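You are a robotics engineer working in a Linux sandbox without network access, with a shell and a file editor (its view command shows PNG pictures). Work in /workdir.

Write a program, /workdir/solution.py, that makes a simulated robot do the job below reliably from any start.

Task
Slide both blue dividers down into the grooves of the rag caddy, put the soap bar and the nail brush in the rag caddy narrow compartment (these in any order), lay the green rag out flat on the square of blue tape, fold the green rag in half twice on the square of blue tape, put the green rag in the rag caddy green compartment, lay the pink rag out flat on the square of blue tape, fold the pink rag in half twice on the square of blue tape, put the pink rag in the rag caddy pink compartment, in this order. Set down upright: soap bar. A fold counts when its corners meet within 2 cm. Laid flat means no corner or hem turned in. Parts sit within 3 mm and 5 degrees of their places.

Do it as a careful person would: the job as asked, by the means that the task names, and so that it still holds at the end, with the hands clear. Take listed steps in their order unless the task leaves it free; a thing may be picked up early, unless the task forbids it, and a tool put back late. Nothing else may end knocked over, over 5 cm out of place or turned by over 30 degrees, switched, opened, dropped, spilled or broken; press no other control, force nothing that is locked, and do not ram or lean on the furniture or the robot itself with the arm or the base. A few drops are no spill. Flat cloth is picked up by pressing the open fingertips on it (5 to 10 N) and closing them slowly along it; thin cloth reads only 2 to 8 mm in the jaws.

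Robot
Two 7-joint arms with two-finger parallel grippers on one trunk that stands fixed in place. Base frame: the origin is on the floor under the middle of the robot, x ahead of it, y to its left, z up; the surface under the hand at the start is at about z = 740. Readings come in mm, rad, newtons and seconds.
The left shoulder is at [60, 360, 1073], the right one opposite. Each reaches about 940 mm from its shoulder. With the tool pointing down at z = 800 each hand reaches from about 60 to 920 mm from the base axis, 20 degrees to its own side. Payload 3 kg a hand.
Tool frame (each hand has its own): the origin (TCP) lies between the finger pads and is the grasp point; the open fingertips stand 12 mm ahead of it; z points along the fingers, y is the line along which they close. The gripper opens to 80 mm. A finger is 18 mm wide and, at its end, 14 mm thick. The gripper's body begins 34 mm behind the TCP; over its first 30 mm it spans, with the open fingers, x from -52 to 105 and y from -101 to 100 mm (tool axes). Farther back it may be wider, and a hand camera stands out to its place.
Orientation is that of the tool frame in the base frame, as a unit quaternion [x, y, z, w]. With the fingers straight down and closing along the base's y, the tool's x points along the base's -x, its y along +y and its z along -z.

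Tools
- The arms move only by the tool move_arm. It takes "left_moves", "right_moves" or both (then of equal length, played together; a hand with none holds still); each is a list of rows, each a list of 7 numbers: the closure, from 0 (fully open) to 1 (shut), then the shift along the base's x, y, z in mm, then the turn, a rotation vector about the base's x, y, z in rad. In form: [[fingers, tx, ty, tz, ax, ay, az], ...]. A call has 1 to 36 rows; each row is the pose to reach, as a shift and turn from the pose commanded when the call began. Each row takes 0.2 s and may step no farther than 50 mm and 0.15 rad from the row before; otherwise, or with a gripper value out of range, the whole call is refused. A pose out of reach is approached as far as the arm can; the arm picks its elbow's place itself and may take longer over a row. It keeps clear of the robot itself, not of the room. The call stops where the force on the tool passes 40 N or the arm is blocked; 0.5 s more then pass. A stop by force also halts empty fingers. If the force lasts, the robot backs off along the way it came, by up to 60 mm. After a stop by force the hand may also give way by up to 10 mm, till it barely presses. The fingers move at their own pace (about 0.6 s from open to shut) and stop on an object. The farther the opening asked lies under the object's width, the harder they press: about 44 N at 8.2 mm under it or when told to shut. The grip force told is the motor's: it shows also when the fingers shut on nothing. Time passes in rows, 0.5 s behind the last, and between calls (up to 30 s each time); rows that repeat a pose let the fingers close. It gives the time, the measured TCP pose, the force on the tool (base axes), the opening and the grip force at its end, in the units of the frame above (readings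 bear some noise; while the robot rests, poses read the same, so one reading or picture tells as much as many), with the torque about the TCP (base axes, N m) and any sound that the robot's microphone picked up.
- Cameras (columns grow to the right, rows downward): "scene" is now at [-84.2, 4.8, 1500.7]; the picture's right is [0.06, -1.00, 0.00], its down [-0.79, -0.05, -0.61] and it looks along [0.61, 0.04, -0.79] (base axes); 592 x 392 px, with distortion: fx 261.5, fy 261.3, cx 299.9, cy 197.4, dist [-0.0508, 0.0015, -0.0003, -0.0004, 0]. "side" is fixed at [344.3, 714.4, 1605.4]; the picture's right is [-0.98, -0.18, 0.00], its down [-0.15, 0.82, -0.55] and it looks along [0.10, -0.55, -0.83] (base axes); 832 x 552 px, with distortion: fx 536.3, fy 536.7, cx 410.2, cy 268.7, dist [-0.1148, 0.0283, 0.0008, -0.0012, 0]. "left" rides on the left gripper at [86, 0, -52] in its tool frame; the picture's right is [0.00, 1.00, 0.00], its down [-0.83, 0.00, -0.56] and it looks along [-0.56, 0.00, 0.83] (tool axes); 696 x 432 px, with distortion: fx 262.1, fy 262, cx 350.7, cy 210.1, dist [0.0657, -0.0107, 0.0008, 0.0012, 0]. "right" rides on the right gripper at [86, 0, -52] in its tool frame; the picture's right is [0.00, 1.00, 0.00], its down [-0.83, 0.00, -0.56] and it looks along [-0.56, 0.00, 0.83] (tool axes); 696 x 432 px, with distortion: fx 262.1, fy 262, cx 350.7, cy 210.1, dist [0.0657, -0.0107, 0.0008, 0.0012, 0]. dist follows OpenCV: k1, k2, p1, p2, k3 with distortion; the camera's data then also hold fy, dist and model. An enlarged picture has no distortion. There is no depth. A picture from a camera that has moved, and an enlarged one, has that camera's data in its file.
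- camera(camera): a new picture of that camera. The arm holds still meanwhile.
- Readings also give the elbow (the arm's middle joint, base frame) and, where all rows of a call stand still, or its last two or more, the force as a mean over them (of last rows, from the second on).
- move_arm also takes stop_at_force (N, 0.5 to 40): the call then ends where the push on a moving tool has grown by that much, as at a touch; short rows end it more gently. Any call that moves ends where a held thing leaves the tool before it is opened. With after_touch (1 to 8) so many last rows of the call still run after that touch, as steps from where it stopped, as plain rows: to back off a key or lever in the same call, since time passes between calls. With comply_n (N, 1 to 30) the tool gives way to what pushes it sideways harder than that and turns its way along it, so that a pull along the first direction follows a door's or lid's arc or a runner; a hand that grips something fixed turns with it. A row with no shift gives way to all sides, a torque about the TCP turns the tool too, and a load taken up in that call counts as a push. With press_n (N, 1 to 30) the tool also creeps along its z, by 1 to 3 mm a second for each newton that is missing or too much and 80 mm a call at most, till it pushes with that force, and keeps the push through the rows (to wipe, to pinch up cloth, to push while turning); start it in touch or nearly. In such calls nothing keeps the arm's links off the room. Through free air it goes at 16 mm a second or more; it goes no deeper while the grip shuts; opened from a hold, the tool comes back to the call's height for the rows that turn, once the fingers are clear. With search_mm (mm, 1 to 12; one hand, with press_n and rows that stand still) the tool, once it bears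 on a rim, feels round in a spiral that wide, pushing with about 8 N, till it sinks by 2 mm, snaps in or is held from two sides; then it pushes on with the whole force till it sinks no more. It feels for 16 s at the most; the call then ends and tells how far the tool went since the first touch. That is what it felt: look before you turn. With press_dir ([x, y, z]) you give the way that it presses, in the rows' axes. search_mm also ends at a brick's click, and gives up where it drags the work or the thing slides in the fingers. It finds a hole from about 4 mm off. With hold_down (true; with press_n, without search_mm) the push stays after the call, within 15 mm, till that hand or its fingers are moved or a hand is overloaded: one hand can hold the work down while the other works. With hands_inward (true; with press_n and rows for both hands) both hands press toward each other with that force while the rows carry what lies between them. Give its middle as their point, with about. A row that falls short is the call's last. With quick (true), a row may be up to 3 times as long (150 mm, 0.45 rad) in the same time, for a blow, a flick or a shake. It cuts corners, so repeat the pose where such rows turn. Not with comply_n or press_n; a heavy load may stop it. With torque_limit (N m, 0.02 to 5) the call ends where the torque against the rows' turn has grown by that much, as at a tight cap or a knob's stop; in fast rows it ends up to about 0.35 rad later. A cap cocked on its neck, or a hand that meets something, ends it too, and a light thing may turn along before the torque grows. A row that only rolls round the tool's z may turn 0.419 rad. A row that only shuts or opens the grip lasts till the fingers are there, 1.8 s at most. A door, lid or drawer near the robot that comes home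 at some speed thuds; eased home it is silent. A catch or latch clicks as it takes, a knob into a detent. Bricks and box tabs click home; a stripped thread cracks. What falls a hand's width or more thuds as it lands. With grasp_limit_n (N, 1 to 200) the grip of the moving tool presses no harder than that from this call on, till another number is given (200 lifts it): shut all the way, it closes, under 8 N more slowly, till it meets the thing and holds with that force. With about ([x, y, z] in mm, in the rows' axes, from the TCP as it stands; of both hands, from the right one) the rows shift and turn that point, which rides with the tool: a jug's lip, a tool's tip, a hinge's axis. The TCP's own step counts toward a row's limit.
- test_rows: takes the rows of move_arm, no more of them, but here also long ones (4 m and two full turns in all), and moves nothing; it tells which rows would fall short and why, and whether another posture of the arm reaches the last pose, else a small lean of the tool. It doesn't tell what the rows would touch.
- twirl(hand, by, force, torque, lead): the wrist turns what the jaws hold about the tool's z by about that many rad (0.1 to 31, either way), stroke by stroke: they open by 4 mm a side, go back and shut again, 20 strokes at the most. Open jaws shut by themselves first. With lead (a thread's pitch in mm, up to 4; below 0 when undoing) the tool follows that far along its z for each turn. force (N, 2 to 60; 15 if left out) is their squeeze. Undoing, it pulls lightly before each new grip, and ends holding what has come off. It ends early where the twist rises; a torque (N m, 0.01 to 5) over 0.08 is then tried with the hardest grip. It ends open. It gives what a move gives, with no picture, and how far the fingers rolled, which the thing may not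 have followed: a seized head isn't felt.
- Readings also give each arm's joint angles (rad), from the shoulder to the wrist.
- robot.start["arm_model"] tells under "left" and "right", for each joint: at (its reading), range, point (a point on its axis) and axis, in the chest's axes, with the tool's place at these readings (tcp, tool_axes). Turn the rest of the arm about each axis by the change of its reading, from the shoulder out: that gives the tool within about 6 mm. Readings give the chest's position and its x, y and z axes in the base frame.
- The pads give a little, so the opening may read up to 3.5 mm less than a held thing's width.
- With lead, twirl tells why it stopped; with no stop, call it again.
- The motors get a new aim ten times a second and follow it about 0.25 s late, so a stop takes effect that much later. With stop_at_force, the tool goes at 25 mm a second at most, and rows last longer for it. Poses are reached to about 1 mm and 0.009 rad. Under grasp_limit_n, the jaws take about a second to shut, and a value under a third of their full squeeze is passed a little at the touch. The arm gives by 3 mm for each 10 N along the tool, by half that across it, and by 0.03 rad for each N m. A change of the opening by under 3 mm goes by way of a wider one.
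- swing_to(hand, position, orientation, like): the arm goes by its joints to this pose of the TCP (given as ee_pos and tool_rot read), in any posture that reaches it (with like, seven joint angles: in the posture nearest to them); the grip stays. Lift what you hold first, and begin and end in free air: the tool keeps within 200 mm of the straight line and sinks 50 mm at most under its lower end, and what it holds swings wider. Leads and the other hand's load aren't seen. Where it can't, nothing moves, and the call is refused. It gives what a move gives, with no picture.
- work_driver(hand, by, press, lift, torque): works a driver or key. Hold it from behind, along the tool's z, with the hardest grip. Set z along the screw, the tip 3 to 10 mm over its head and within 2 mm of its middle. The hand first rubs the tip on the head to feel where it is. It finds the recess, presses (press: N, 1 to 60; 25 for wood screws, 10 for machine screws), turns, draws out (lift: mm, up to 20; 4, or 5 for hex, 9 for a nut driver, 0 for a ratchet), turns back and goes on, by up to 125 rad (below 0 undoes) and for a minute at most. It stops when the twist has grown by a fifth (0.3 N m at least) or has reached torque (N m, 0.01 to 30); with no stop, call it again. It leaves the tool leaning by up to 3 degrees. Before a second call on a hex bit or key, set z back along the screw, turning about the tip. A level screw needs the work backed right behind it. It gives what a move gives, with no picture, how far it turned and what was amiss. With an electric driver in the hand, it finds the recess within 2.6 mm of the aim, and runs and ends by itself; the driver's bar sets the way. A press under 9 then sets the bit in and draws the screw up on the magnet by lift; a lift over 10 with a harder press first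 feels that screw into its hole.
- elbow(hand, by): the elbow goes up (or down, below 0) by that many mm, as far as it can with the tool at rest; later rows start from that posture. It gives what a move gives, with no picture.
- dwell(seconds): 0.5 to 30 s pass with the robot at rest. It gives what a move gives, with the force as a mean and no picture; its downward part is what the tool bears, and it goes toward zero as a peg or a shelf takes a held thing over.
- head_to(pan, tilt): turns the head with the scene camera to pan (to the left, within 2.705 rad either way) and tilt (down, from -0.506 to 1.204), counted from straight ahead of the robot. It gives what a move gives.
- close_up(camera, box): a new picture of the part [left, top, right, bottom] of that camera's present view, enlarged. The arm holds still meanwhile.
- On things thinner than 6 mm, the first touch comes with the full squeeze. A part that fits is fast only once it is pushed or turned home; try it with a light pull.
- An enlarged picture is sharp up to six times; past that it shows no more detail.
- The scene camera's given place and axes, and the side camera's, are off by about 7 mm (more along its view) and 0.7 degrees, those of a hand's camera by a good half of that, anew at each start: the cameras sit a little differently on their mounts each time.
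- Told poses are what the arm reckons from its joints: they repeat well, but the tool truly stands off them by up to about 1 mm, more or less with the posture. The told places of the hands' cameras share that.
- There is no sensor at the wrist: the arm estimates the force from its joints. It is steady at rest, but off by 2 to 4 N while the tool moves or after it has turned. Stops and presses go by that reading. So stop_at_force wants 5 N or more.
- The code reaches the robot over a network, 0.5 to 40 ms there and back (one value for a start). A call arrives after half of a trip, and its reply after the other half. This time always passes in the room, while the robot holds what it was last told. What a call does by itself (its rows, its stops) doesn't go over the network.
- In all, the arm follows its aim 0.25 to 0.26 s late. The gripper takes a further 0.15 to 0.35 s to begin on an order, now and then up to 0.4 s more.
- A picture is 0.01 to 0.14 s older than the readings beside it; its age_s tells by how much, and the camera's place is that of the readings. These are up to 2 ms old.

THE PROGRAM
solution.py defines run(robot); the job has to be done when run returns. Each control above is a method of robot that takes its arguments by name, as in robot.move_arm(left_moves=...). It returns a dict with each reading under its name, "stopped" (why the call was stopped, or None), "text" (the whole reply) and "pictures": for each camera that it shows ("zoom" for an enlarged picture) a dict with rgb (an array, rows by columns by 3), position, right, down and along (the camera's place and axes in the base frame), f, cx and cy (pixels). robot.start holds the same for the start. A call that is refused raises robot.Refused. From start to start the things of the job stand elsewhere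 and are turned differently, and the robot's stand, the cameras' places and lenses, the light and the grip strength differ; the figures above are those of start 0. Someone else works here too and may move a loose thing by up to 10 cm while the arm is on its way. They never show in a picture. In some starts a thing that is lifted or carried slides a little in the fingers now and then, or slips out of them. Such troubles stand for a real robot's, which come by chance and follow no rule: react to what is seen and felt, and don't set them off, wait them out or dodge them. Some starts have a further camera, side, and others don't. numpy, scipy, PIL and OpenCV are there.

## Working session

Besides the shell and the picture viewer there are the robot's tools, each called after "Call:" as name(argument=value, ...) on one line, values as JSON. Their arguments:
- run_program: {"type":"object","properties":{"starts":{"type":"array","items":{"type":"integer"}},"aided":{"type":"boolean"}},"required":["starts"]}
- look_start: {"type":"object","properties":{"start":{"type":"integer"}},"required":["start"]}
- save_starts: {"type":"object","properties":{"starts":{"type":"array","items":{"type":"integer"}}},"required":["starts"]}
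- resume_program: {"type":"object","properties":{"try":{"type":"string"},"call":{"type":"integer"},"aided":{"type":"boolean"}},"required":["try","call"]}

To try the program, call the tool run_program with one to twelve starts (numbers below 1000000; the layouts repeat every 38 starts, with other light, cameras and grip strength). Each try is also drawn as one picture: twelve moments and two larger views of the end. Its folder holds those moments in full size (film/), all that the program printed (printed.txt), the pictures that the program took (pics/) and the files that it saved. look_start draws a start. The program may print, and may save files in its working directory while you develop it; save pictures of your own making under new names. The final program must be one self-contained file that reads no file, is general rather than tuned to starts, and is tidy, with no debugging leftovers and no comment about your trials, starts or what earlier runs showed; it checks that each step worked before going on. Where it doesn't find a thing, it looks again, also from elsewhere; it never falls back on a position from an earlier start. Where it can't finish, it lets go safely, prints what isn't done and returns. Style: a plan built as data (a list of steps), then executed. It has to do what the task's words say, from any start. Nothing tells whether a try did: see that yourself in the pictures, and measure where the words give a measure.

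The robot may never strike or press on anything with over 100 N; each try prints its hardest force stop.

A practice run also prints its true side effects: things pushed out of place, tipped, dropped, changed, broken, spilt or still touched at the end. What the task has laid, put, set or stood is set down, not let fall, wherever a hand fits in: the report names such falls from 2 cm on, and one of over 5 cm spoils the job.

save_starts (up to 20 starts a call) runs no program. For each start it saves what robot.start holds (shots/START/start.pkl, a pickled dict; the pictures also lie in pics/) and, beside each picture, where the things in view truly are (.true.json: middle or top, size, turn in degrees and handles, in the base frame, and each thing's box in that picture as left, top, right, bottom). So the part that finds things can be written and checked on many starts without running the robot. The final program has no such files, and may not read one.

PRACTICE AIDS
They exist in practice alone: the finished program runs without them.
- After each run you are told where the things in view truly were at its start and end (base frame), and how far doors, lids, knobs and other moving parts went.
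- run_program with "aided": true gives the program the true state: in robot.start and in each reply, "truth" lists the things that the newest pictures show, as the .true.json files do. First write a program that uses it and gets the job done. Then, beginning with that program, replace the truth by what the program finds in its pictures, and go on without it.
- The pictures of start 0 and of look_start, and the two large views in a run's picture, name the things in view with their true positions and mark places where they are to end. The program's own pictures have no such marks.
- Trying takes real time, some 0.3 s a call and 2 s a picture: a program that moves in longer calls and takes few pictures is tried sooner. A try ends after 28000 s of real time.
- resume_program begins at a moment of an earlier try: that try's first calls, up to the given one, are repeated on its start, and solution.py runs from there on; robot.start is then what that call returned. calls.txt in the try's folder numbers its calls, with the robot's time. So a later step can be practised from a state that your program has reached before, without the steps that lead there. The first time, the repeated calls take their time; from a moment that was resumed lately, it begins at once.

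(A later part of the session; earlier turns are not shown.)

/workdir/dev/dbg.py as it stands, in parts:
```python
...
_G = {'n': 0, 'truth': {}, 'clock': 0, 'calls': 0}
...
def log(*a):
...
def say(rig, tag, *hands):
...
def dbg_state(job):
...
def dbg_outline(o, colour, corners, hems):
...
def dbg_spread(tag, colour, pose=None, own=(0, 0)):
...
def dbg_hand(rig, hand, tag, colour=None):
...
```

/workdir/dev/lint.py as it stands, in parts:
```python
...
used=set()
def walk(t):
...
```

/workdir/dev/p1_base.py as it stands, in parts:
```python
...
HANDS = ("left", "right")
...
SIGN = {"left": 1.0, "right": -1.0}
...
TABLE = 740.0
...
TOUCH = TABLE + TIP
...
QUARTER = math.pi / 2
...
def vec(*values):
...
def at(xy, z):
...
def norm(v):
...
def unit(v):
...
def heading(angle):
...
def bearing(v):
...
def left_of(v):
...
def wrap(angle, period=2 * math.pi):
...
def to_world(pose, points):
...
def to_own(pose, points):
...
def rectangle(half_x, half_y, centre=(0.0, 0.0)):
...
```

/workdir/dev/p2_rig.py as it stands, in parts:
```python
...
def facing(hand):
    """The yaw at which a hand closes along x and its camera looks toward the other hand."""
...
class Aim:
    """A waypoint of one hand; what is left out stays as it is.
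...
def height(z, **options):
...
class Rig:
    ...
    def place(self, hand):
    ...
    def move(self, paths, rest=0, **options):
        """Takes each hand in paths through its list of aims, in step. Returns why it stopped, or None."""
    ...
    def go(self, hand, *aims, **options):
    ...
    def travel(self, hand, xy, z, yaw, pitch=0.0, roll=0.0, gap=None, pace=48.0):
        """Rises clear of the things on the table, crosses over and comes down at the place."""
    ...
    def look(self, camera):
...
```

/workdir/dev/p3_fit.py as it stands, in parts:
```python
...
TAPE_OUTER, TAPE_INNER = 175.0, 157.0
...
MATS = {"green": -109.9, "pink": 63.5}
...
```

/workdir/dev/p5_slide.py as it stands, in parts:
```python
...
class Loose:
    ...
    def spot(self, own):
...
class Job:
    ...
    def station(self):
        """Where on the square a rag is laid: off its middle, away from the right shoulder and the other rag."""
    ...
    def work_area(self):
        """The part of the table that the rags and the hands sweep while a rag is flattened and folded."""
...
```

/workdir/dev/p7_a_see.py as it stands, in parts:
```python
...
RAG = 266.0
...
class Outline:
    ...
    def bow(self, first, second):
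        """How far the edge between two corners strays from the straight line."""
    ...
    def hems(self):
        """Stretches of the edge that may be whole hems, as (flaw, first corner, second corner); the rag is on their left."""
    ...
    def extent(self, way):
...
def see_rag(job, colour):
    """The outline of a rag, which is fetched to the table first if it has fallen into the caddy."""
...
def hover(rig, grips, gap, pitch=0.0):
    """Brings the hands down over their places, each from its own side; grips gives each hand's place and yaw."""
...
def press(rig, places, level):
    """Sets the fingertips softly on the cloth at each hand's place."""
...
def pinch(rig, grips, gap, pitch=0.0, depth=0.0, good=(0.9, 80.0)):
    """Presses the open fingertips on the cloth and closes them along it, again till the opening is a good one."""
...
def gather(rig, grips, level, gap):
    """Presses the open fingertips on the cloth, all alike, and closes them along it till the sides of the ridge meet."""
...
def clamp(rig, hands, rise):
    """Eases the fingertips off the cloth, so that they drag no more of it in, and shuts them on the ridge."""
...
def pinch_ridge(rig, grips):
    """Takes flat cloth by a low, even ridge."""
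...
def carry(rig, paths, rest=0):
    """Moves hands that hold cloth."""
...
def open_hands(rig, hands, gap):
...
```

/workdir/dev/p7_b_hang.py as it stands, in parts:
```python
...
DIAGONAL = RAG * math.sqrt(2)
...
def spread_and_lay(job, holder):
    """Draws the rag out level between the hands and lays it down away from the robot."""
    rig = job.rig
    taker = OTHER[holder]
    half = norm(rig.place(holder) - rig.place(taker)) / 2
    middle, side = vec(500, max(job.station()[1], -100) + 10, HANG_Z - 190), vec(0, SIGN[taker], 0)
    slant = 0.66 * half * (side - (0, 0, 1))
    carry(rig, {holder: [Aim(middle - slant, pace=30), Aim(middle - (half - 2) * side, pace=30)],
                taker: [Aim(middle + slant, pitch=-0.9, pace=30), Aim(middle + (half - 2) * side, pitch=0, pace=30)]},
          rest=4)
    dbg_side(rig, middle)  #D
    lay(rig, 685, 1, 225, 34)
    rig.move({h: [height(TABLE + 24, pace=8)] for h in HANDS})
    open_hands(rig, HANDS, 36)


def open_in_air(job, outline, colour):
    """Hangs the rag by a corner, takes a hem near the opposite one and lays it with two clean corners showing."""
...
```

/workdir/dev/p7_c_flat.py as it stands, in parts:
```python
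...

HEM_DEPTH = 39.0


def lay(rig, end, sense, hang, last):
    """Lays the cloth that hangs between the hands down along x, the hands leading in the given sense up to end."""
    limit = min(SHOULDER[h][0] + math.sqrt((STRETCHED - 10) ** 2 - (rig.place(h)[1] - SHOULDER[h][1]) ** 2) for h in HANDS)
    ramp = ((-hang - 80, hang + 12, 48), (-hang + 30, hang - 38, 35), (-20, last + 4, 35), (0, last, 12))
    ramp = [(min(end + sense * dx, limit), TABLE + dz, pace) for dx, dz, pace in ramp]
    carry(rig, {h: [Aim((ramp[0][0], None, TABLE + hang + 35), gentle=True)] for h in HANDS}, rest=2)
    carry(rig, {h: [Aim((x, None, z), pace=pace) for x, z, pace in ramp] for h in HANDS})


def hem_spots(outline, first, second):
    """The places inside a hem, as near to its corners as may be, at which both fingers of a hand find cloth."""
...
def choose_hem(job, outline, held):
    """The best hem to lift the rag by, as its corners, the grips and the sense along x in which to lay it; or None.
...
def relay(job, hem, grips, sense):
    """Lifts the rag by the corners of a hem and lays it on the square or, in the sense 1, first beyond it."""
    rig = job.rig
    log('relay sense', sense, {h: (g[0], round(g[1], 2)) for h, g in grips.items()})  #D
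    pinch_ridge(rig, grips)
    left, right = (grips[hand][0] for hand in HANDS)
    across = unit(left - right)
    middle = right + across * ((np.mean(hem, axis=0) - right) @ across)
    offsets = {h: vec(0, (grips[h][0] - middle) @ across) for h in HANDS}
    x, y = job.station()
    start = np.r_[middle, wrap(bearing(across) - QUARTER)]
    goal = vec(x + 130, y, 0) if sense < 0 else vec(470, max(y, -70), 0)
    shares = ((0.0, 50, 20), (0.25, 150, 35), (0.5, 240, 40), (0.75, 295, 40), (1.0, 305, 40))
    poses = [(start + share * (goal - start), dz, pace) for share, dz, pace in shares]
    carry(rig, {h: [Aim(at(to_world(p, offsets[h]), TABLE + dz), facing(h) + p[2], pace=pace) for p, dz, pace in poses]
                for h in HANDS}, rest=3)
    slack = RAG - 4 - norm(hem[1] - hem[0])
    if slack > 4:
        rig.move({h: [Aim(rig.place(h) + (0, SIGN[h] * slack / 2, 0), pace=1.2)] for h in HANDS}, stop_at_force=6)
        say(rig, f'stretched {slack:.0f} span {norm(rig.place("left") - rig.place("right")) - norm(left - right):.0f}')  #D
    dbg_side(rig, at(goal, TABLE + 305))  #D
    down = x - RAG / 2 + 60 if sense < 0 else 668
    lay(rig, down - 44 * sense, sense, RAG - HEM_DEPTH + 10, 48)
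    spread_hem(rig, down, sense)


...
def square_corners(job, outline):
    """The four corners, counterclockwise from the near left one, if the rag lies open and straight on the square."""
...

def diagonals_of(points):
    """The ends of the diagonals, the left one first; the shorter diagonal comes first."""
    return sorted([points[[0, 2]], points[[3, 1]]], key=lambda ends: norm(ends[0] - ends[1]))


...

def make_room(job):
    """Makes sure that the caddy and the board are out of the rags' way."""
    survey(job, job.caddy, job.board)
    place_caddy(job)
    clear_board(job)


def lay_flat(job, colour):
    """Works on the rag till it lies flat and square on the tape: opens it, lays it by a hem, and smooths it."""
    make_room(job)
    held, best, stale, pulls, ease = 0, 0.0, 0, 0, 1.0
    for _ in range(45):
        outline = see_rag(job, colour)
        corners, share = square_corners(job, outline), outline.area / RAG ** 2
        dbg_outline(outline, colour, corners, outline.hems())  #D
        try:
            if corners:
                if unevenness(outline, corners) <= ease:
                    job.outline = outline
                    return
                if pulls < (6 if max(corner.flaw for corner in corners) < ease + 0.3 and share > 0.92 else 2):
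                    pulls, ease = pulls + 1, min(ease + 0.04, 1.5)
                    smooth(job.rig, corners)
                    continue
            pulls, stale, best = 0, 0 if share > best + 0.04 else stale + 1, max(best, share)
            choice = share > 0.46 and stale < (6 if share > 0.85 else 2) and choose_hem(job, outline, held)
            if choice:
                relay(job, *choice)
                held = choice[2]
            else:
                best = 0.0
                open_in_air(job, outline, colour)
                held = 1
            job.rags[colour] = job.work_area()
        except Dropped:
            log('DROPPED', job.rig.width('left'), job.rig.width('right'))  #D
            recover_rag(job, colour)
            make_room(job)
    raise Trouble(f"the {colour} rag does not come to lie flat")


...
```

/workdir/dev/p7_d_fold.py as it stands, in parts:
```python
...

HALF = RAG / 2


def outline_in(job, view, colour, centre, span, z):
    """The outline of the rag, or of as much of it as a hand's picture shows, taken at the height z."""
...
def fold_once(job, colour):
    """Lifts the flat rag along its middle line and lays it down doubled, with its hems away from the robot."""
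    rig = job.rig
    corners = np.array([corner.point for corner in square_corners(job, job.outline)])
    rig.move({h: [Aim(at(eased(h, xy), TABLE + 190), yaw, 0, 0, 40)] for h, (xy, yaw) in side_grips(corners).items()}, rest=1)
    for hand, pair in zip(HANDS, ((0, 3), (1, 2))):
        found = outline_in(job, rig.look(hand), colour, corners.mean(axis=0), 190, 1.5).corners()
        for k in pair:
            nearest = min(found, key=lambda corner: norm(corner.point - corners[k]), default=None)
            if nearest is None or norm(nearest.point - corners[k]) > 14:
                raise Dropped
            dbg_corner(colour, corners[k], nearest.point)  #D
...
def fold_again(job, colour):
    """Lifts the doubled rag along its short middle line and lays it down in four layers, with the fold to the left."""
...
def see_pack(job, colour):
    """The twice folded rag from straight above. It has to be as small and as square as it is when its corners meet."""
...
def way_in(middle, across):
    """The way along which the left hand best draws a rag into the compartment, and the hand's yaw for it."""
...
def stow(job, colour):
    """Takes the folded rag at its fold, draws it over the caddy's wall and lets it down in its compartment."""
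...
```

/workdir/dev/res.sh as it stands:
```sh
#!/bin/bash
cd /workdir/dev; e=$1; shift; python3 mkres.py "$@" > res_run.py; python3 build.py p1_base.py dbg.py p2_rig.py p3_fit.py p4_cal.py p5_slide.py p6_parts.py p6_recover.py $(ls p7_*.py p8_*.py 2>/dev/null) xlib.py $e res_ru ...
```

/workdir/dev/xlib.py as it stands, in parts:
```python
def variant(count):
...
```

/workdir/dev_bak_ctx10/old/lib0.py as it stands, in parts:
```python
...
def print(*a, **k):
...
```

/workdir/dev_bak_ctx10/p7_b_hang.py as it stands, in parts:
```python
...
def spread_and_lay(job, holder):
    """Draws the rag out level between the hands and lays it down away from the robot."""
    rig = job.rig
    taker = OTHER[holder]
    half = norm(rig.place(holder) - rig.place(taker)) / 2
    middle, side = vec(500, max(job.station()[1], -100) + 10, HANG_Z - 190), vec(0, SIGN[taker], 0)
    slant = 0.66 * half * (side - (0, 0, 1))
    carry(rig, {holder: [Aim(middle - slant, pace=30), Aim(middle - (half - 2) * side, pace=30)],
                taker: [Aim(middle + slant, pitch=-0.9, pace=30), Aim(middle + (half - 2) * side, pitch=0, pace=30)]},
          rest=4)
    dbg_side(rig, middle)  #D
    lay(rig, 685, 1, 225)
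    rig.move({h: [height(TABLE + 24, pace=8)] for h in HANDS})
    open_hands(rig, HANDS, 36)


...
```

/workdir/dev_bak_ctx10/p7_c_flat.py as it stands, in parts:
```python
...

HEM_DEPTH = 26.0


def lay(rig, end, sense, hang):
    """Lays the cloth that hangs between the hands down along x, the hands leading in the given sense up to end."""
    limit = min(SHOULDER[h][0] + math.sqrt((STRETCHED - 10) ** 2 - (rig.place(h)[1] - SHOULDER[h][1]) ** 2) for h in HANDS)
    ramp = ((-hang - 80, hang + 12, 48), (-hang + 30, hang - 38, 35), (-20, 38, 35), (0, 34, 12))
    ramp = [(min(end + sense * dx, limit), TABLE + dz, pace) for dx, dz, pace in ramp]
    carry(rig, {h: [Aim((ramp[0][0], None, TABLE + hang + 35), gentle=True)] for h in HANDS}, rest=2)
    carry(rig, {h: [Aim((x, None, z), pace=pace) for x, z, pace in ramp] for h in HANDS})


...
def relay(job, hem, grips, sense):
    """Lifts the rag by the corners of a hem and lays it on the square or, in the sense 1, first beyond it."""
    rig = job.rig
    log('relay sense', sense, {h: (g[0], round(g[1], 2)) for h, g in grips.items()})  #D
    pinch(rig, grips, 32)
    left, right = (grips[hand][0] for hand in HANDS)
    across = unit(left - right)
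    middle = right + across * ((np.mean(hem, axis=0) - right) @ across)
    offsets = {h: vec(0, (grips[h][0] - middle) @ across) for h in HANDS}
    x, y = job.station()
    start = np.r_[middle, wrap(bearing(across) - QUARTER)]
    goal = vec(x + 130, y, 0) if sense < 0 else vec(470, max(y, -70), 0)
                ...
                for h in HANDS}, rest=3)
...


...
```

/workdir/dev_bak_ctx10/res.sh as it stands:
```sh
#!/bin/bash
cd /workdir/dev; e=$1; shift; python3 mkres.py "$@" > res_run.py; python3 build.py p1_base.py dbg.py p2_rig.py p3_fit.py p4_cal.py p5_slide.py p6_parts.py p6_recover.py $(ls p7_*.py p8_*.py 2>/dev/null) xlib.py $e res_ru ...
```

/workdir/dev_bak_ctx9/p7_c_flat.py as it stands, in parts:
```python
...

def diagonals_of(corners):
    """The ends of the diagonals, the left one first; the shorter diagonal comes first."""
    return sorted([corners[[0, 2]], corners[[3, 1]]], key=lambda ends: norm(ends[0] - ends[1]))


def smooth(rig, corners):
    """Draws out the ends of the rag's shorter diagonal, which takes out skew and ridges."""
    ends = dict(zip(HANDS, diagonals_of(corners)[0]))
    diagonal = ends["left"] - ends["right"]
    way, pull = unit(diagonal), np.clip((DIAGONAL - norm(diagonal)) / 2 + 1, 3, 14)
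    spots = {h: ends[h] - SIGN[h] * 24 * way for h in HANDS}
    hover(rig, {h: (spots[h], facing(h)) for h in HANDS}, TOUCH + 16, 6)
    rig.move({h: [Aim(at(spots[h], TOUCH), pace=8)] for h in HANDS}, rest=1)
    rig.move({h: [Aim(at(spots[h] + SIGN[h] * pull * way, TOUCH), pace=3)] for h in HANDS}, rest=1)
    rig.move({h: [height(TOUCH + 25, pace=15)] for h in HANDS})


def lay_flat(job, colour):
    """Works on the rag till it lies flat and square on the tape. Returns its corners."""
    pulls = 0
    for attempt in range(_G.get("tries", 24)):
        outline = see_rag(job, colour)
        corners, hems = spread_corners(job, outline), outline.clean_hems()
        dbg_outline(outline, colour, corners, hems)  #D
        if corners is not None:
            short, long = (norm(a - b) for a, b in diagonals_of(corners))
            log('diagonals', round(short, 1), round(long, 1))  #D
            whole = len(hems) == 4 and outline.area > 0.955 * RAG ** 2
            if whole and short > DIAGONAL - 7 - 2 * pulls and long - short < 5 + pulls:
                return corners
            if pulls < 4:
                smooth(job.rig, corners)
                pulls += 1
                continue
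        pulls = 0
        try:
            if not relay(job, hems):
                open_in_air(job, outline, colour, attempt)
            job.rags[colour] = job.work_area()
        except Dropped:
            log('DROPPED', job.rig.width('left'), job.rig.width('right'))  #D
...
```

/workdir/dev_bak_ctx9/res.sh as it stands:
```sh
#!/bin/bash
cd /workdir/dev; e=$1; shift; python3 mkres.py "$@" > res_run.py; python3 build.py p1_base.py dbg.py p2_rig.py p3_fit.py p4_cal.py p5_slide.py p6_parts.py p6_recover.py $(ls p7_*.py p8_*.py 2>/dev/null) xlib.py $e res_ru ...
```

```bash
cd /workdir/dev; python3 - <<'EOF'
s=open('p7_c_flat.py').read()
s=s.replace("HEM_DEPTH = 39.0","HEM_DEPTH = 26.0\nHALF = RAG / 2")
s=s.replace("def lay(rig, end, sense, hang, last):","def lay(rig, end, sense, hang):")
s=s.replace("(-20, last + 4, 35), (0, last, 12))","(-20, 38, 35), (0, 34, 12))")
s=s.replace("    pinch_ridge(rig, grips)\n","    pinch(rig, grips, 32)\n")
old=s[s.index("    down = x - RAG / 2 + 60"):s.index("def diagonals_of")]
new='''    down = x - HALF + 42 if sense < 0 else 668
    lay(rig, down - 22 * sense, sense, RAG - 16)
    spread_hem(rig, down, sense)


def spread_hem(rig, down, sense):
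    """Sets the held hem down backward, so that its flap is not tucked under, draws the rag taut and opens the pinch out."""
    ramp = ((-34, 9), (-4, 9), (0, 6))
    rig.move({h: [Aim((down + dx * sense, None, TOUCH + dz), pace=7) for dx, dz in ramp] for h in HANDS}, rest=1)
    press(rig, {h: (down, rig.place(h)[1]) for h in HANDS}, TOUCH)
    say(rig, 'down')  #D
    rig.move({h: [Aim((down + 16 * sense, None, None), gap=32, rows=4), Aim((down + 21 * sense, None, None), pace=4)]
              for h in HANDS}, rest=1)
    open_hands(rig, HANDS, 32)


def open_corners(outline):
    """The four corners, counterclockwise from the near left one, if the rag lies open and fairly straight."""
    corners = outline.corners()
    if len(corners) < 4 or outline.area < 0.88 * RAG ** 2:
        return None
    corners = [max(corners, key=lambda corner: corner.point @ way) for way in ((-1, 1), (-1, -1), (1, -1), (1, 1))]
    whole = min(norm(a.point - b.point) for a, b in diagonals_of(corners)) > DIAGONAL - 36
    return corners if whole and abs(pose_of(corners)[2]) < 0.35 else None


def pose_of(corners):
    points = np.array([corner.point for corner in corners])
    return np.r_[points.mean(axis=0), wrap(bearing(points[0] + points[3] - points[1] - points[2]) - QUARTER)]


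def on_square(job, corners):
    own = to_own(job.square, np.array([corner.point for corner in corners]))
    return abs(pose_of(corners)[2]) < 0.12 and np.abs(own).max() < TAPE_OUTER / 1 - 8


def draw_to_square(job, corners):
    """Draws the open rag onto the square, with fingertips on its two leading corners."""
    rig, pose, goal = job.rig, pose_of(corners), np.r_[job.station(), 0]
    lead = 1 if pose[0] < goal[0] else -1
    own = {h: to_own(pose, corner.point) - (24 * lead, 17 * SIGN[h])
           for h, corner in zip(HANDS, corners[:1:-1] if lead > 0 else corners)}
    spots = {h: to_world(pose, own[h]) for h in HANDS}
    hover(rig, {h: (spots[h], facing(h) + pose[2]) for h in HANDS}, 6)
    press(rig, spots, TOUCH - 0.5)
    poses = (goal + (0.35 * (pose[0] - goal[0]), 0, 0), goal)
    rig.move({h: [Aim(at(to_world(p, own[h]), TOUCH - 0.5), facing(h), pace=10) for p in poses] for h in HANDS}, rest=1)
    say(rig, 'drawn')  #D
    rig.move({h: [height(TOUCH + 25, pace=15)] for h in HANDS})


'''
s=s.replace(old,new).replace("TAPE_OUTER / 1 - 8","TAPE_OUTER - 8")
old=s[s.index("def diagonals_of"):s.index("def make_room")]
new='''def diagonals_of(corners):
    """The ends of the diagonals, the left one first; the shorter diagonal comes first."""
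    return sorted([(corners[0], corners[2]), (corners[3], corners[1])], key=lambda ends: norm(ends[0].point - ends[1].point))


def unevenness(outline, corners):
    """By how much the rag misses being flat and square; up to 1 it has no corner or hem turned in."""
    pairs = list(zip(corners, corners[1:] + corners[:1]))
    short, long = (norm(a.point - b.point) for a, b in diagonals_of(corners))
    measures = (max(corner.flaw for corner in corners), max(outline.bow(*pair) for pair in pairs) / 9,
                (RAG - min(norm(a.point - b.point) for a, b in pairs)) / 7, (1 - outline.area / RAG ** 2) / 0.03,
                (DIAGONAL - short) / 7, (long - short) / 5.5)
    log('diagonals', round(short, 1), round(long, 1), 'measures', np.round(measures, 1), 'flaws', np.round([c.flaw for c in corners], 1))  #D
    return max(measures)


def stroke(rig, ends, insets, pulls, levels):
    """Sets a fingertip inside each end of a diagonal and slides them outward; all but rig go by left and right."""
    way = unit(ends[0].point - ends[1].point)
    spots = {h: end.point - SIGN[h] * inset * way for h, end, inset in zip(HANDS, ends, insets)}
    hover(rig, {h: (spots[h], facing(h)) for h in HANDS}, 6)
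    press(rig, spots, max(levels))
    rig.move({h: [height(level), Aim((*(spots[h] + SIGN[h] * pull * way), None), pace=3)]
              for h, pull, level in zip(HANDS, pulls, levels)}, rest=1)
    rig.move({h: [height(TOUCH + 25, pace=15)] for h in HANDS})


def smooth(rig, corners):
    """Draws out the ends of the rag's shorter diagonal, which takes out skew and ridges."""
    ends = diagonals_of(corners)[0]
    pull = np.clip((DIAGONAL - norm(ends[0].point - ends[1].point)) / 2 + 1, 3, 14)
    stroke(rig, ends, (24, 24), (pull, pull), (TOUCH, TOUCH))


def wipe_corner(rig, corners):
    """Wipes the worst corner outward, while the other hand holds the opposite one down, to turn its tip back out."""
    worst = max(corners, key=lambda corner: corner.flaw)
    ends = next(ends for ends in diagonals_of(corners) if any(end is worst for end in ends))
    log('wipe corner', worst.point)  #D
    stroke(rig, ends, *zip(*[(50, 56, TOUCH + 1) if end is worst else (28, 0, TOUCH - 1.5) for end in ends]))


'''
s=s.replace(old,new)
old=s[s.index("def lay_flat"):s.index("        except Dropped:\n            log('DROPPED'")]
new='''def lay_flat(job, colour):
    """Works on the rag till it lies flat and square on the tape: opens it, lays it by a hem, and smooths it."""
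    make_room(job)
    held, best, stale, strokes, ease = 0, 0.0, 0, 0, 1.0
    for _ in range(45):
        outline = see_rag(job, colour)
        corners, share = open_corners(outline), outline.area / RAG ** 2
        dbg_outline(outline, colour, corners, outline.hems())  #D
        try:
            if corners and on_square(job, corners) and unevenness(outline, corners) <= ease:
                job.outline = outline
                return
            if corners and share > (0.95 if stale < 3 else 0.88) and strokes < 6:
                strokes, ease = strokes + 1, min(ease + 0.04, 1.6)
                if not on_square(job, corners):
                    draw_to_square(job, corners)
                elif max(corner.flaw for corner in corners) > ease and strokes % 2 == 0:
                    wipe_corner(job.rig, corners)
                else:
                    smooth(job.rig, corners)
            else:
                stale = stale + 3 if strokes == 6 else 0 if share > best + 0.04 else stale + 1
                strokes, best = 0, max(best, share)
                choice = share > 0.46 and stale < (6 if share > 0.85 else 2) and choose_hem(job, outline, held)
                if choice:
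                    relay(job, *choice)
                    held = choice[2]
                else:
                    best = 0.0
                    open_in_air(job, outline, colour)
                    held = 1
            job.rags[colour] = job.work_area()
'''
s=s.replace(old,new)
open('p7_c_flat.py','w').write(s)
s=open('p7_b_hang.py').read()
s=s.replace("lay(rig, 685, 1, 225, 34)","lay(rig, 685, 1, 225)")
open('p7_b_hang.py','w').write(s)
s=open('p7_d_fold.py').read()
s=s.replace("\nHALF = RAG / 2\n\n","\n").replace("square_corners(job, job.outline)","open_corners(job.outline)")
open('p7_d_fold.py','w').write(s)
EOF
grep -n "^TAPE_OUTER" p*.py; grep -n -A8 "^def to_own" p1_base.py | head -12; head -8 p7_d_fold.py
cat > x2.py <<'EOF'
def exp(job, tag):
    colour = 'green'; _G['shots'] = 1; _G['cap'] = 313 + 250
    for sense in (1,):
        job.rags[colour] = job.work_area(); outline = see_rag(job, colour); dbg_outline(outline, colour, None, [])
        corners = open_corners(outline)
        first, second = (corners[0], corners[1]) if sense < 0 else (corners[2], corners[3])
        slant = wrap(bearing(sense * (second.point - first.point)) - QUARTER)
        grips = {h: (xy, facing(h) + slant) for h, xy in zip(HANDS, hem_spots(outline, first, second)[::-sense])}
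        relay(job, (first.point, second.point), grips, sense)
    job.rags[colour] = job.work_area()
    lay_flat(job, colour)
    fold_once(job, colour)
    try: fold_again(job, colour)
    except Dropped: log('Dropped')
    dbg_state(job)
    stow(job, colour)
EOF
./res.sh x2.py 036:2:158; python3 lint.py
```

```text
p3_fit.py:147:TAPE_OUTER, TAPE_INNER = 175.0, 157.0
84:def to_own(pose, points):
85-    points = np.array(points, float)
86-    c, s = math.cos(pose[2]), math.sin(pose[2])
87-    points[..., :2] = (points[..., :2] - pose[:2]) @ np.array([[c, -s], [s, c]])
88-    return points
89-
90-
91-def frame(origin, axes=np.eye(3)):
92-    matrix = np.eye(4)


# ---------------------------------------------------------------- folding a rag and stowing it


def outline_in(job, view, colour, centre, span, z):
    """The outline of the rag, or of as much of it as a hand's picture shows, taken at the height z."""
    top = TopView(view, centre - span, centre + span, TABLE + z, 0.7)
3289 lines
```

Call:
resume_program(try="036_start2", call=158, aided=true)

```text
start 2: the program ran to its end; ended at 352 s after 19 calls; force stops 0; side effects: none; picture: runs/105_start2/film.png
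truly, at the start (base frame, mm): rag caddy middle [420.0, 228.0, 760.0], turned 179.0 degrees; divider middle [660.0, -221.0, 769.0], turned 40.0 degrees; divider middle [631.0, -188.0, 769.0], turned 40.0 degrees; soap bar middle [747.0, -119.0, 764.0], turned 130.0 degrees; rag caddy narrow compartment top [417.0, 54.0, 746.0], turned 179.0 degrees; nail brush middle [796.0, -77.0, 764.0], turned 130.0 degrees; green rag middle [353.0, -435.0, 758.0], its own corners [[291.0, -530.0, 741.0], [336.0, -447.0, 741.0], [355.0, -308.0, 741.0], [341.0, -489.0, 771.0]], 27% lying open; square of blue tape top [440.0, -140.0, 740.0], turned -90.0 degrees; rag caddy green compartment top [422.0, 337.0, 746.0], turned 179.0 degrees; pink rag middle [575.0, -434.0, 759.0], its own corners [[623.0, -445.0, 741.0], [584.0, -342.0, 750.0], [528.0, -341.0, 741.0], [549.0, -554.0, 741.0]], 34% lying open; rag caddy pink compartment top [419.0, 163.0, 746.0], turned 179.0 degrees; divider board middle [695.0, -163.0, 750.0], turned 40.0 degrees
truly, at the end (base frame, mm): rag caddy middle [459.0, 327.0, 760.0], turned 179.0 degrees; divider middle [799.0, -360.0, 769.0], turned 41.0 degrees; divider middle [771.0, -327.0, 769.0], turned 41.0 degrees; soap bar middle [887.0, -258.0, 764.0], turned 131.0 degrees; rag caddy narrow compartment top [457.0, 154.0, 746.0], turned 179.0 degrees; nail brush middle [935.0, -216.0, 764.0], turned 131.0 degrees; green rag middle [581.0, -69.0, 742.0], its own corners [[713.0, 63.0, 741.0], [449.0, 65.0, 741.0], [447.0, -200.0, 741.0], [713.0, -204.0, 741.0]], 100% lying open; square of blue tape top [440.0, -140.0, 740.0], turned -90.0 degrees; rag caddy green compartment top [460.0, 436.0, 746.0], turned 179.0 degrees; pink rag middle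 [575.0, -434.0, 759.0], its own corners [[623.0, -445.0, 741.0], [584.0, -342.0, 750.0], [528.0, -341.0, 741.0], [549.0, -554.0, 741.0]], 34% lying open; rag caddy pink compartment top [458.0, 263.0, 746.0], turned 179.0 degrees
CRASH
```

```bash
cd /workdir/runs; for r in 105; do grep -vE "TEXT|corner err|pressed \||strays|gathered" ${r}_*/log.txt | cut -c1-170; done; cd ../dev; python3 t_g.py 280 6 105
```

```text
0s c2       TRUE green [[574, 9, 742], [307, 9, 741], [309, -256, 741], [573, -256, 746]] sides [267, 265, 264, 265] open 1.0 top 746.0
0s c2 OUTLINE area 0.999 corners 4 err [[1, 0], [4, 0], [-1, 1], [-1, 0]] hems 0 flat False
0s c2 relay sense 1 {'left': (array([546.9,  -6.5]), -1.56), 'right': (array([ 549.9, -238.9]), 1.59)}
327s c5 pinched | l p[547.1  -6.7 754.3] y-89.1 F[ 1.6 -0.6  4.1] w2.3 | r p[ 550.5 -237.9  754.2] y91.0 F[ 0.7 -0.9  4.8] w3.0
340s c11 down | l p[668.6  47.2 754.2] y-90.1 F[0.7 2.  4.6] w2.3 | r p[ 667.8 -185.7  754. ] y89.8 F[ 0.4 -1.1  3.9] w2.5
351s c19 Traceback (most recent call last):
  File "solution.py", line 3284, in run
    try: exp(job, tag)
         ~~~^^^^^^^^^^
  File "solution.py", line 3266, in exp
    lay_flat(job, colour)
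    ~~~~~~~~^^^^^^^^^^^^^
  File "solution.py", line 2593, in lay_flat
    make_room(job)
    ~~~~~~~~~^^^^^
  File "solution.py", line 2586, in make_room
    survey(job, job.caddy, job.board)
    ~~~~~~^^^^^^^^^^^^^^^^^^^^^^^^^^^
  File "solution.py", line 1098, in survey
    dbg_pose(f'survey score {score:.2f} doubt {fit.doubt:.2f}', thing.name, pose_of(fit.frame), pose)  #D
                                                                            ~~~~~~~^^^^^^^^^^^
  File "solution.py", line 2518, in pose_of
    points = np.array([corner.point for corner in corners])
                       ^^^^^^^^^^^^
AttributeError: 'numpy.ndarray' object has no attribute 'point'

351s c19 done
```

View /tmp/m.png

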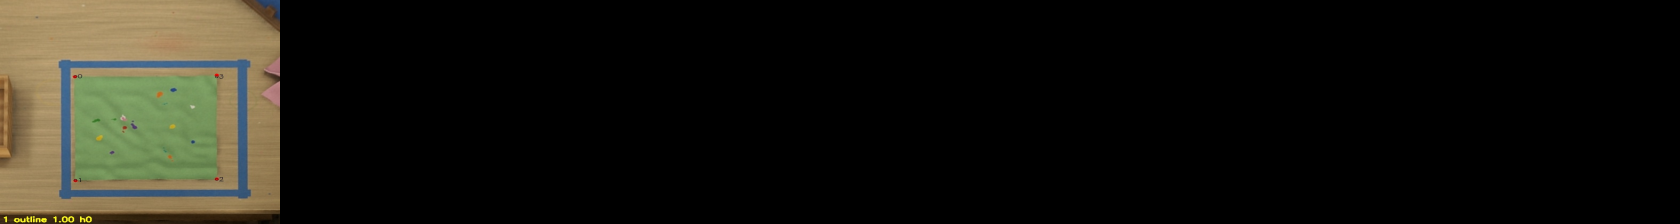

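```bash
cd /workdir/dev; sed -i 's/pose_of(corners)/rag_pose(corners)/g' p7_c_flat.py; cat >> lint.py <<'EOF'
import ast as _a, collections as _c
_t=_a.parse(open('/workdir/solution.py').read())
_n=[n.name for n in _t.body if isinstance(n,(_a.FunctionDef,_a.ClassDef))]+[x.id for n in _t.body if isinstance(n,_a.Assign) for t in n.targets for x in _a.walk(t) if isinstance(x,_a.Name)]
_d=[k for k,v in _c.Counter(_n).items() if v>1 and k not in('run','_G')]
if _d: print('DUPLICATES',_d)
EOF
./res.sh x2.py 036:2:158; python3 lint.py
```

```text
3289 lines
```

Call:
resume_program(try="036_start2", call=158, aided=true)

```text
start 2: the program ran to its end; ended at 492 s after 86 calls; force stops 0; side effects: none; picture: runs/106_start2/film.png
truly, at the start (base frame, mm): rag caddy middle [420.0, 228.0, 760.0], turned 179.0 degrees; divider middle [660.0, -221.0, 769.0], turned 40.0 degrees; divider middle [631.0, -188.0, 769.0], turned 40.0 degrees; soap bar middle [747.0, -119.0, 764.0], turned 130.0 degrees; rag caddy narrow compartment top [417.0, 54.0, 746.0], turned 179.0 degrees; nail brush middle [796.0, -77.0, 764.0], turned 130.0 degrees; green rag middle [353.0, -435.0, 758.0], its own corners [[291.0, -530.0, 741.0], [336.0, -447.0, 741.0], [355.0, -308.0, 741.0], [341.0, -489.0, 771.0]], 27% lying open; square of blue tape top [440.0, -140.0, 740.0], turned -90.0 degrees; rag caddy green compartment top [422.0, 337.0, 746.0], turned 179.0 degrees; pink rag middle [575.0, -434.0, 759.0], its own corners [[623.0, -445.0, 741.0], [584.0, -342.0, 750.0], [528.0, -341.0, 741.0], [549.0, -554.0, 741.0]], 34% lying open; rag caddy pink compartment top [419.0, 163.0, 746.0], turned 179.0 degrees; divider board middle [695.0, -163.0, 750.0],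 turned 40.0 degrees
truly, at the end (base frame, mm): rag caddy middle [459.0, 327.0, 760.0], turned 179.0 degrees; divider middle [799.0, -360.0, 769.0], turned 41.0 degrees; divider middle [771.0, -327.0, 769.0], turned 41.0 degrees; soap bar middle [887.0, -258.0, 764.0], turned 131.0 degrees; rag caddy narrow compartment top [457.0, 154.0, 746.0], turned 179.0 degrees; nail brush middle [935.0, -216.0, 764.0], turned 131.0 degrees; green rag middle [443.0, 435.0, 752.0], its own corners [[502.0, 505.0, 747.0], [509.0, 493.0, 747.0], [510.0, 495.0, 752.0], [515.0, 475.0, 754.0]], 26% lying open; square of blue tape top [440.0, -140.0, 740.0], turned -90.0 degrees; rag caddy green compartment top [460.0, 436.0, 746.0], turned 179.0 degrees; pink rag middle [575.0, -434.0, 759.0], its own corners [[623.0, -445.0, 741.0], [584.0, -342.0, 750.0], [528.0, -341.0, 741.0], [549.0, -554.0, 741.0]], 34% lying open; rag caddy pink compartment top [458.0, 263.0, 746.0], turned 179.0 degrees
```

```bash
cd /workdir/runs; for r in 106; do grep -vE "TEXT|corner err|pressed \||strays|gathered" ${r}_*/log.txt | cut -c1-170; done; cd ../dev; python3 t_g.py 280 6 106
```

```text
0s c2       TRUE green [[574, 9, 742], [307, 9, 741], [309, -256, 741], [573, -256, 746]] sides [267, 265, 264, 265] open 1.0 top 746.0
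0s c2 OUTLINE area 0.999 corners 4 err [[1, 0], [4, 0], [-1, 1], [-1, 0]] hems 0 flat False
0s c2 relay sense 1 {'left': (array([546.9,  -6.3]), -1.56), 'right': (array([ 549.9, -238.8]), 1.58)}
327s c5 pinched | l p[546.7  -6.7 754.3] y-88.9 F[ 1.5 -0.5  4.3] w3.0 | r p[ 550.2 -238.1  754.3] y90.6 F[ 2.1 -0.1  3.4] w2.5
340s c11 down | l p[667.9  47.2 754.2] y-90.2 F[0.4 2.  3.7] w2.3 | r p[ 668.2 -185.8  754.1] y90.0 F[-0.7 -0.6  4.7] w2.5
351s c19 survey score 0.86 doubt 1.21 rag caddy (120, 132, 0.59) [-1.3 -0.7  0.4] [-4.1 -1.2  1. ]
351s c20 survey score 0.76 doubt 0.90 divider board (40, 93, 2.01) [-0.2  1.7 -0.4] [-15.1   7.8   3. ]
351s c21       TRUE green [[714, 61, 741], [448, 62, 741], [449, -203, 741], [712, -205, 741]] sides [266, 265, 263, 266] open 1.0 top 746.0
351s c21 OUTLINE area 0.994 corners 4 err [[1, 0], [1, 1], [-1, 1], [-1, 1]] hems 4 flat True
366s c24 drawn | l p[343.   -7.8 754.1] y-89.7 F[ 4.  -0.6 11.3] w5.1 | r p[ 344.1 -239.4  753.8] y90.1 F[ 5.2  1.1 11.8] w5.9
371s c27       TRUE green [[585, 6, 741], [319, 9, 741], [317, -256, 741], [582, -261, 741]] sides [266, 265, 265, 267] open 1.0 top 746.0
371s c27 OUTLINE area 0.998 corners 4 err [[2, -1], [0, 1], [-1, 0], [0, 1]] hems 4 flat True
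371s c27 diagonals 373.3 376.7 measures [0.5 0.3 0.3 0.1 0.4 0.6] flaws [0.4 0.4 0.5 0.2]
390s c36 clamped | l p[451.3 -11.5 754.4] y-90.1 F[1.4 1.  2.5] w2.3 | r p[ 450.3 -239.1  754.4] y89.8 F[ 2.3 -1.5 -1.4] w2.7
403s c42    strip box 130.7 273.0 0.489
403s c42 FOLD1 miss [ 8.  -2.1  2. ] [ 8.  -1.1  2. ] corners [[-10, -132, 1], [-2, -134, 3], [-9, 134, 3], [-1, 133, 5]] top 761.0
403s c42    strip slant 0.01 x [-128.4   -0.1] y 263.8 area 0.489
433s c53 clamped | l p[ 390.2 -125.   757.3] y0.6 F[0.4 0.5 3.7] w3.6 | r p[ 481.4 -126.2  757.5] y180.7 F[0.1 1.9 1.7] w4.6
433s c54    pinched [[1, 103, 5], [-7, 104, 3], [-9, -103, 1], [-2, -104, 2]]
436s c56    hung [[-5, -7, 20], [-13, -6, 20], [-15, -26, 21], [-11, -28, 24]]
443s c60    laid [[-6, 31, 1], [-17, 22, 1], [-12, 19, 2], [-7, 16, 5]]
456s c66 FOLD2 green spread 15.6 [[-10, 14, 1], [-21, 5, 1], [-16, 2, 2], [-11, -1, 5]] top 764.0 open 0.27
456s c66    pack 142.8 140.7 area 0.268
456s c66    pack box 140.4 144.3 fill 0.938
460s c68 recheck doubt 0.57 rag caddy (272, 272, 0.21) [ 0.3 -0.1  0.4]
467s c73 FOLD2 green spread 15.6 [[-11, 14, 1], [-22, 5, 1], [-17, 2, 2], [-12, -1, 5]] top 764.0 open 0.27
467s c73    pack 143.5 140.7 area 0.268
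467s c73    pack box 140.9 144.1 fill 0.935
473s c77 pack pinched | l p[439.8 -19.2 756. ] y0.1 F[ 0.2  1.5 10.2] w4.8
473s c78    pack pinched [[58, -106, 741], [46, -115, 741], [50, -119, 744], [51, -113, 748]] w 4.8 z 756.0
481s c80    pack hung [[64, 5, 762], [49, 12, 758], [52, -7, 757], [40, -7, 759]] w 4.0 z 891.3
484s c82    pack down [[69, -100, 747], [57, -107, 747], [59, -109, 752], [38, -114, 754]] w 4.0 z 771.8
492s c86 recheck doubt 0.68 rag caddy (279, 282, 0.32) [ 0.2 -0.3  0.3]
492s c86 STOWED green spread 33.4 [[-41, -69, 7], [-48, -57, 7], [-49, -59, 12], [-54, -39, 14]] top 779.0 open 0.26
492s c86    on the walls 0
492s c86 done
```

View /tmp/m.png

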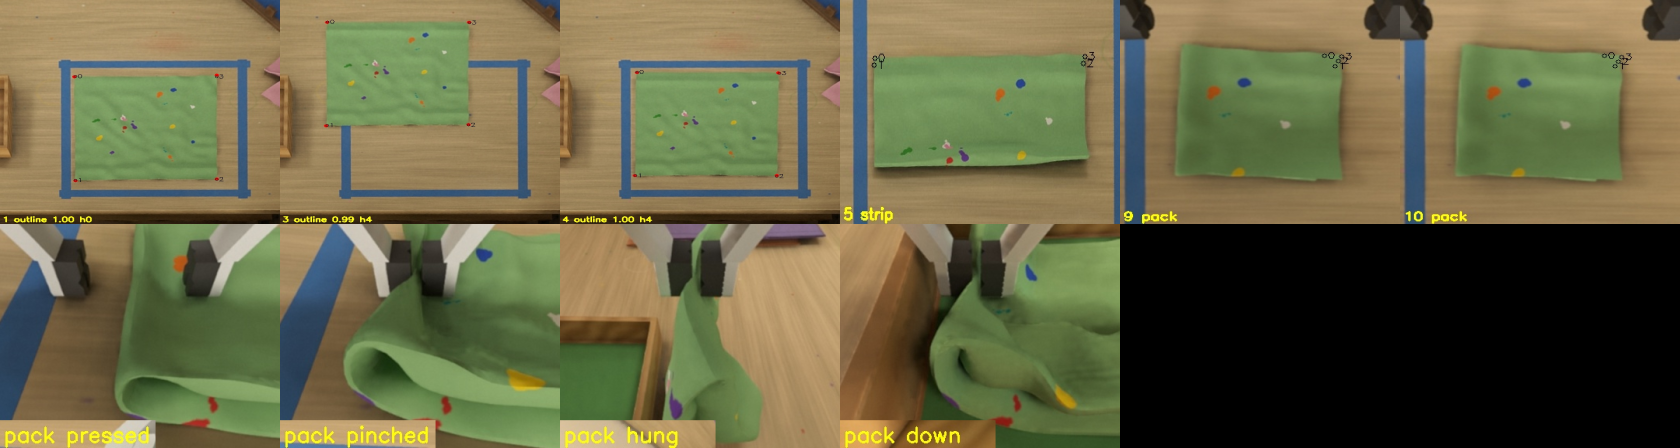

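```bash
cd /workdir/dev
cat > x2.py <<'EOF'
def layers(tag, colour):
    rig = _G['job'].rig; rig.look('left')
    c = np.array(_G['truth'][colour + ' rag']['own_corners'])
    log(tag, 'spread', np.linalg.norm(c[:, None] - c[None], axis=2).max().round(1), (c - c.mean(axis=0)).round().astype(int).tolist())


def stow_fold(job, colour, gap, clear, offset, close, push):
    rig, caddy = job.rig, job.caddy
    pack = see_pack(job, colour)
    grip = vec(np.mean(pack.extent(vec(1, 0))) + offset, pack.extent(vec(0, 1))[1] + clear - gap / 2)
    rig.travel("left", grip, TABLE + 35, 0.0, 0.0, -0.06, gap)
    press(rig, {"left": grip}, TOUCH + push)
    say(rig, 'pressed', 'left')
    rig.go("left", Aim(gap=close)); dbg_hand(rig, 'left', 'gathered', colour)
    clamp(rig, ['left'], 2); dbg_hand(rig, 'left', 'pack pinched', colour)
    middle = caddy.spot((0, MATS[colour]))
    way, yaw = way_in(middle, caddy.pose[2]); middle = middle + offset * heading(yaw)
    carry(rig, {"left": [Aim((None, grip[1] - 30, TABLE + 80), roll=0, pace=25), Aim((None, grip[1] - 60, TABLE + 165), pace=30),
                         height(TABLE + 205), Aim(at(middle - 135 * way, TABLE + 205), yaw, gentle=True), height(TABLE + 155, pace=25)]}, rest=2)
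    dbg_hand(rig, 'left', 'pack hung', colour)
    ramp = ((-110, 145), (-40, 105), (20, 85), (58, 60), (60, 32))
    carry(rig, {"left": [Aim(at(middle + s * way, TABLE + dz), pace=20) for s, dz in ramp]})
    dbg_hand(rig, 'left', 'pack down', colour)
    rig.go("left", Aim(at(middle + 54 * way, TABLE + 32), gap=18))
    rig.go("left", height(TABLE + 90, pace=25), height(TABLE + 160, gap=80))
    return middle


def stow_ridge(job, colour, side, offset, gap, depth, level):
    rig, caddy = job.rig, job.caddy
    pack = see_pack(job, colour)
    s = heading(side); t = left_of(s)
    grip = s * (pack.extent(s)[1] - 2 - depth) + t * (np.mean(pack.extent(t)) + offset)
    rig.travel("left", grip, TABLE + 40, side - QUARTER, 0.0, 0, gap)
    gather(rig, {'left': (grip, 0)}, level, 20); dbg_hand(rig, 'left', 'gathered', colour)
    clamp(rig, ['left'], 4); dbg_hand(rig, 'left', 'pack pinched', colour)
    middle = caddy.spot((0, MATS[colour]))
    way, yaw = way_in(middle, caddy.pose[2]); at0 = middle + offset * left_of(way)
    end = HALF / 2 - depth - (gap - 13) / 2
    carry(rig, {"left": [height(TABLE + 70, pace=15, roll=0), height(TABLE + 190), Aim(at(at0 - 62 * way, TABLE + 190), yaw, gentle=True), height(TABLE + 115, pace=25)]}, rest=2)
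    dbg_hand(rig, 'left', 'pack hung', colour)
    ramp = ((-62, 92), (end + 10, 48), (end + 14, 44), (end, 30))
    carry(rig, {"left": [Aim(at(at0 + u * way, TABLE + dz), pace=10) for u, dz in ramp]})
    press(rig, {'left': at0 + end * way}, level + 7); say(rig, 'down', 'left')
    dbg_hand(rig, 'left', 'pack down', colour)
    rig.go("left", Aim((*(at0 + (end + 23) * way), None), gap=54, rows=5), rest=1); say(rig, 'open', 'left')
    rig.go("left", height(TABLE + 90, pace=25), height(TABLE + 160, gap=80))
    return middle


def exp(job, tag):
    colour = 'green'; _G['shots'] = 1; _G['job'] = job; _G['cap'] = job.rig.reading['clock'] + 70
    job.rags[colour] = rectangle(80, 80, np.array(_G['truth']['green rag']['centre'][:2]))
    v = variant(4); log('variant', v)
    f, *a = [(stow_fold, 40, 14, 0, 16, 2), (stow_fold, 46, 16, 28, 14, 0.5), (stow_ridge, -QUARTER, 10, 66, 46, TOUCH + 0.5), (stow_ridge, 0, -10, 66, 46, TOUCH + 0.5)][v]
    middle = f(job, colour, *a)
    job.rig.travel('left', middle + (42, 0), TABLE + 165, 0, 0.59); dbg_hand(job.rig, 'left', 'end', colour)
    dbg_spread('STOWED', colour, job.caddy.pose, (0, MATS[colour]))
EOF
echo 0 > counter; ./res.sh x2.py 106:2:66; python3 lint.py
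```

```text
3331 lines
```

Call:
resume_program(try="106_start2", call=66, aided=true)

```text
start 2: the program ran to its end; ended at 132 s after 5 calls; force stops 0; side effects: none; picture: runs/107_start2/film.png
truly, at the start (base frame, mm): rag caddy middle [420.0, 228.0, 760.0], turned 179.0 degrees; divider middle [660.0, -221.0, 769.0], turned 40.0 degrees; divider middle [631.0, -188.0, 769.0], turned 40.0 degrees; soap bar middle [747.0, -119.0, 764.0], turned 130.0 degrees; rag caddy narrow compartment top [417.0, 54.0, 746.0], turned 179.0 degrees; nail brush middle [796.0, -77.0, 764.0], turned 130.0 degrees; green rag middle [353.0, -435.0, 758.0], its own corners [[291.0, -530.0, 741.0], [336.0, -447.0, 741.0], [355.0, -308.0, 741.0], [341.0, -489.0, 771.0]], 27% lying open; square of blue tape top [440.0, -140.0, 740.0], turned -90.0 degrees; rag caddy green compartment top [422.0, 337.0, 746.0], turned 179.0 degrees; pink rag middle [575.0, -434.0, 759.0], its own corners [[623.0, -445.0, 741.0], [584.0, -342.0, 750.0], [528.0, -341.0, 741.0], [549.0, -554.0, 741.0]], 34% lying open; rag caddy pink compartment top [419.0, 163.0, 746.0], turned 179.0 degrees; divider board middle [695.0, -163.0, 750.0], turned 40.0 degrees
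truly, at the end (base frame, mm): rag caddy middle [459.0, 327.0, 760.0], turned 179.0 degrees; divider middle [799.0, -360.0, 769.0], turned 41.0 degrees; divider middle [771.0, -327.0, 769.0], turned 41.0 degrees; soap bar middle [887.0, -258.0, 764.0], turned 131.0 degrees; rag caddy narrow compartment top [457.0, 154.0, 746.0], turned 179.0 degrees; nail brush middle [935.0, -216.0, 764.0], turned 131.0 degrees; green rag middle [484.0, -79.0, 751.0], its own corners [[608.0, -181.0, 742.0], [535.0, -118.0, 741.0], [471.0, 30.0, 741.0], [426.0, -40.0, 741.0]], 36% lying open; square of blue tape top [440.0, -140.0, 740.0], turned -90.0 degrees; rag caddy green compartment top [460.0, 436.0, 746.0], turned 179.0 degrees; pink rag middle [575.0, -434.0, 759.0], its own corners [[623.0, -445.0, 741.0], [584.0, -342.0, 750.0], [528.0, -341.0, 741.0], [549.0, -554.0, 741.0]], 34% lying open; rag caddy pink compartment top [458.0, 263.0, 746.0], turned 179.0 degrees; divider board middle [835.0, -302.0, 750.0], turned 41.0 degrees
CRASH
```

```bash
cd /workdir/runs; for r in 107; do grep -vE "TEXT|corner err|strays" ${r}_*/log.txt | cut -c1-170; done
```

```text
0s c1 variant 0
132s c5 FOLD2 green spread 251.6 [[-80, 58, 1], [-144, 206, 1], [-189, 136, 1], [-7, -5, 2]] top 790.0 open 0.36
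132s c5    pack 231.7 207.2 area 0.336
132s c5    pack box 127.0 265.8 fill 0.705
132s c5 Traceback (most recent call last):
  File "solution.py", line 3326, in run
    try: exp(job, tag)
         ~~~^^^^^^^^^^
  File "solution.py", line 3311, in exp
    middle = f(job, colour, *a)
  File "solution.py", line 3264, in stow_fold
    pack = see_pack(job, colour)
  File "solution.py", line 2735, in see_pack
    raise Dropped
<run_path>.Dropped

132s c5 done
```

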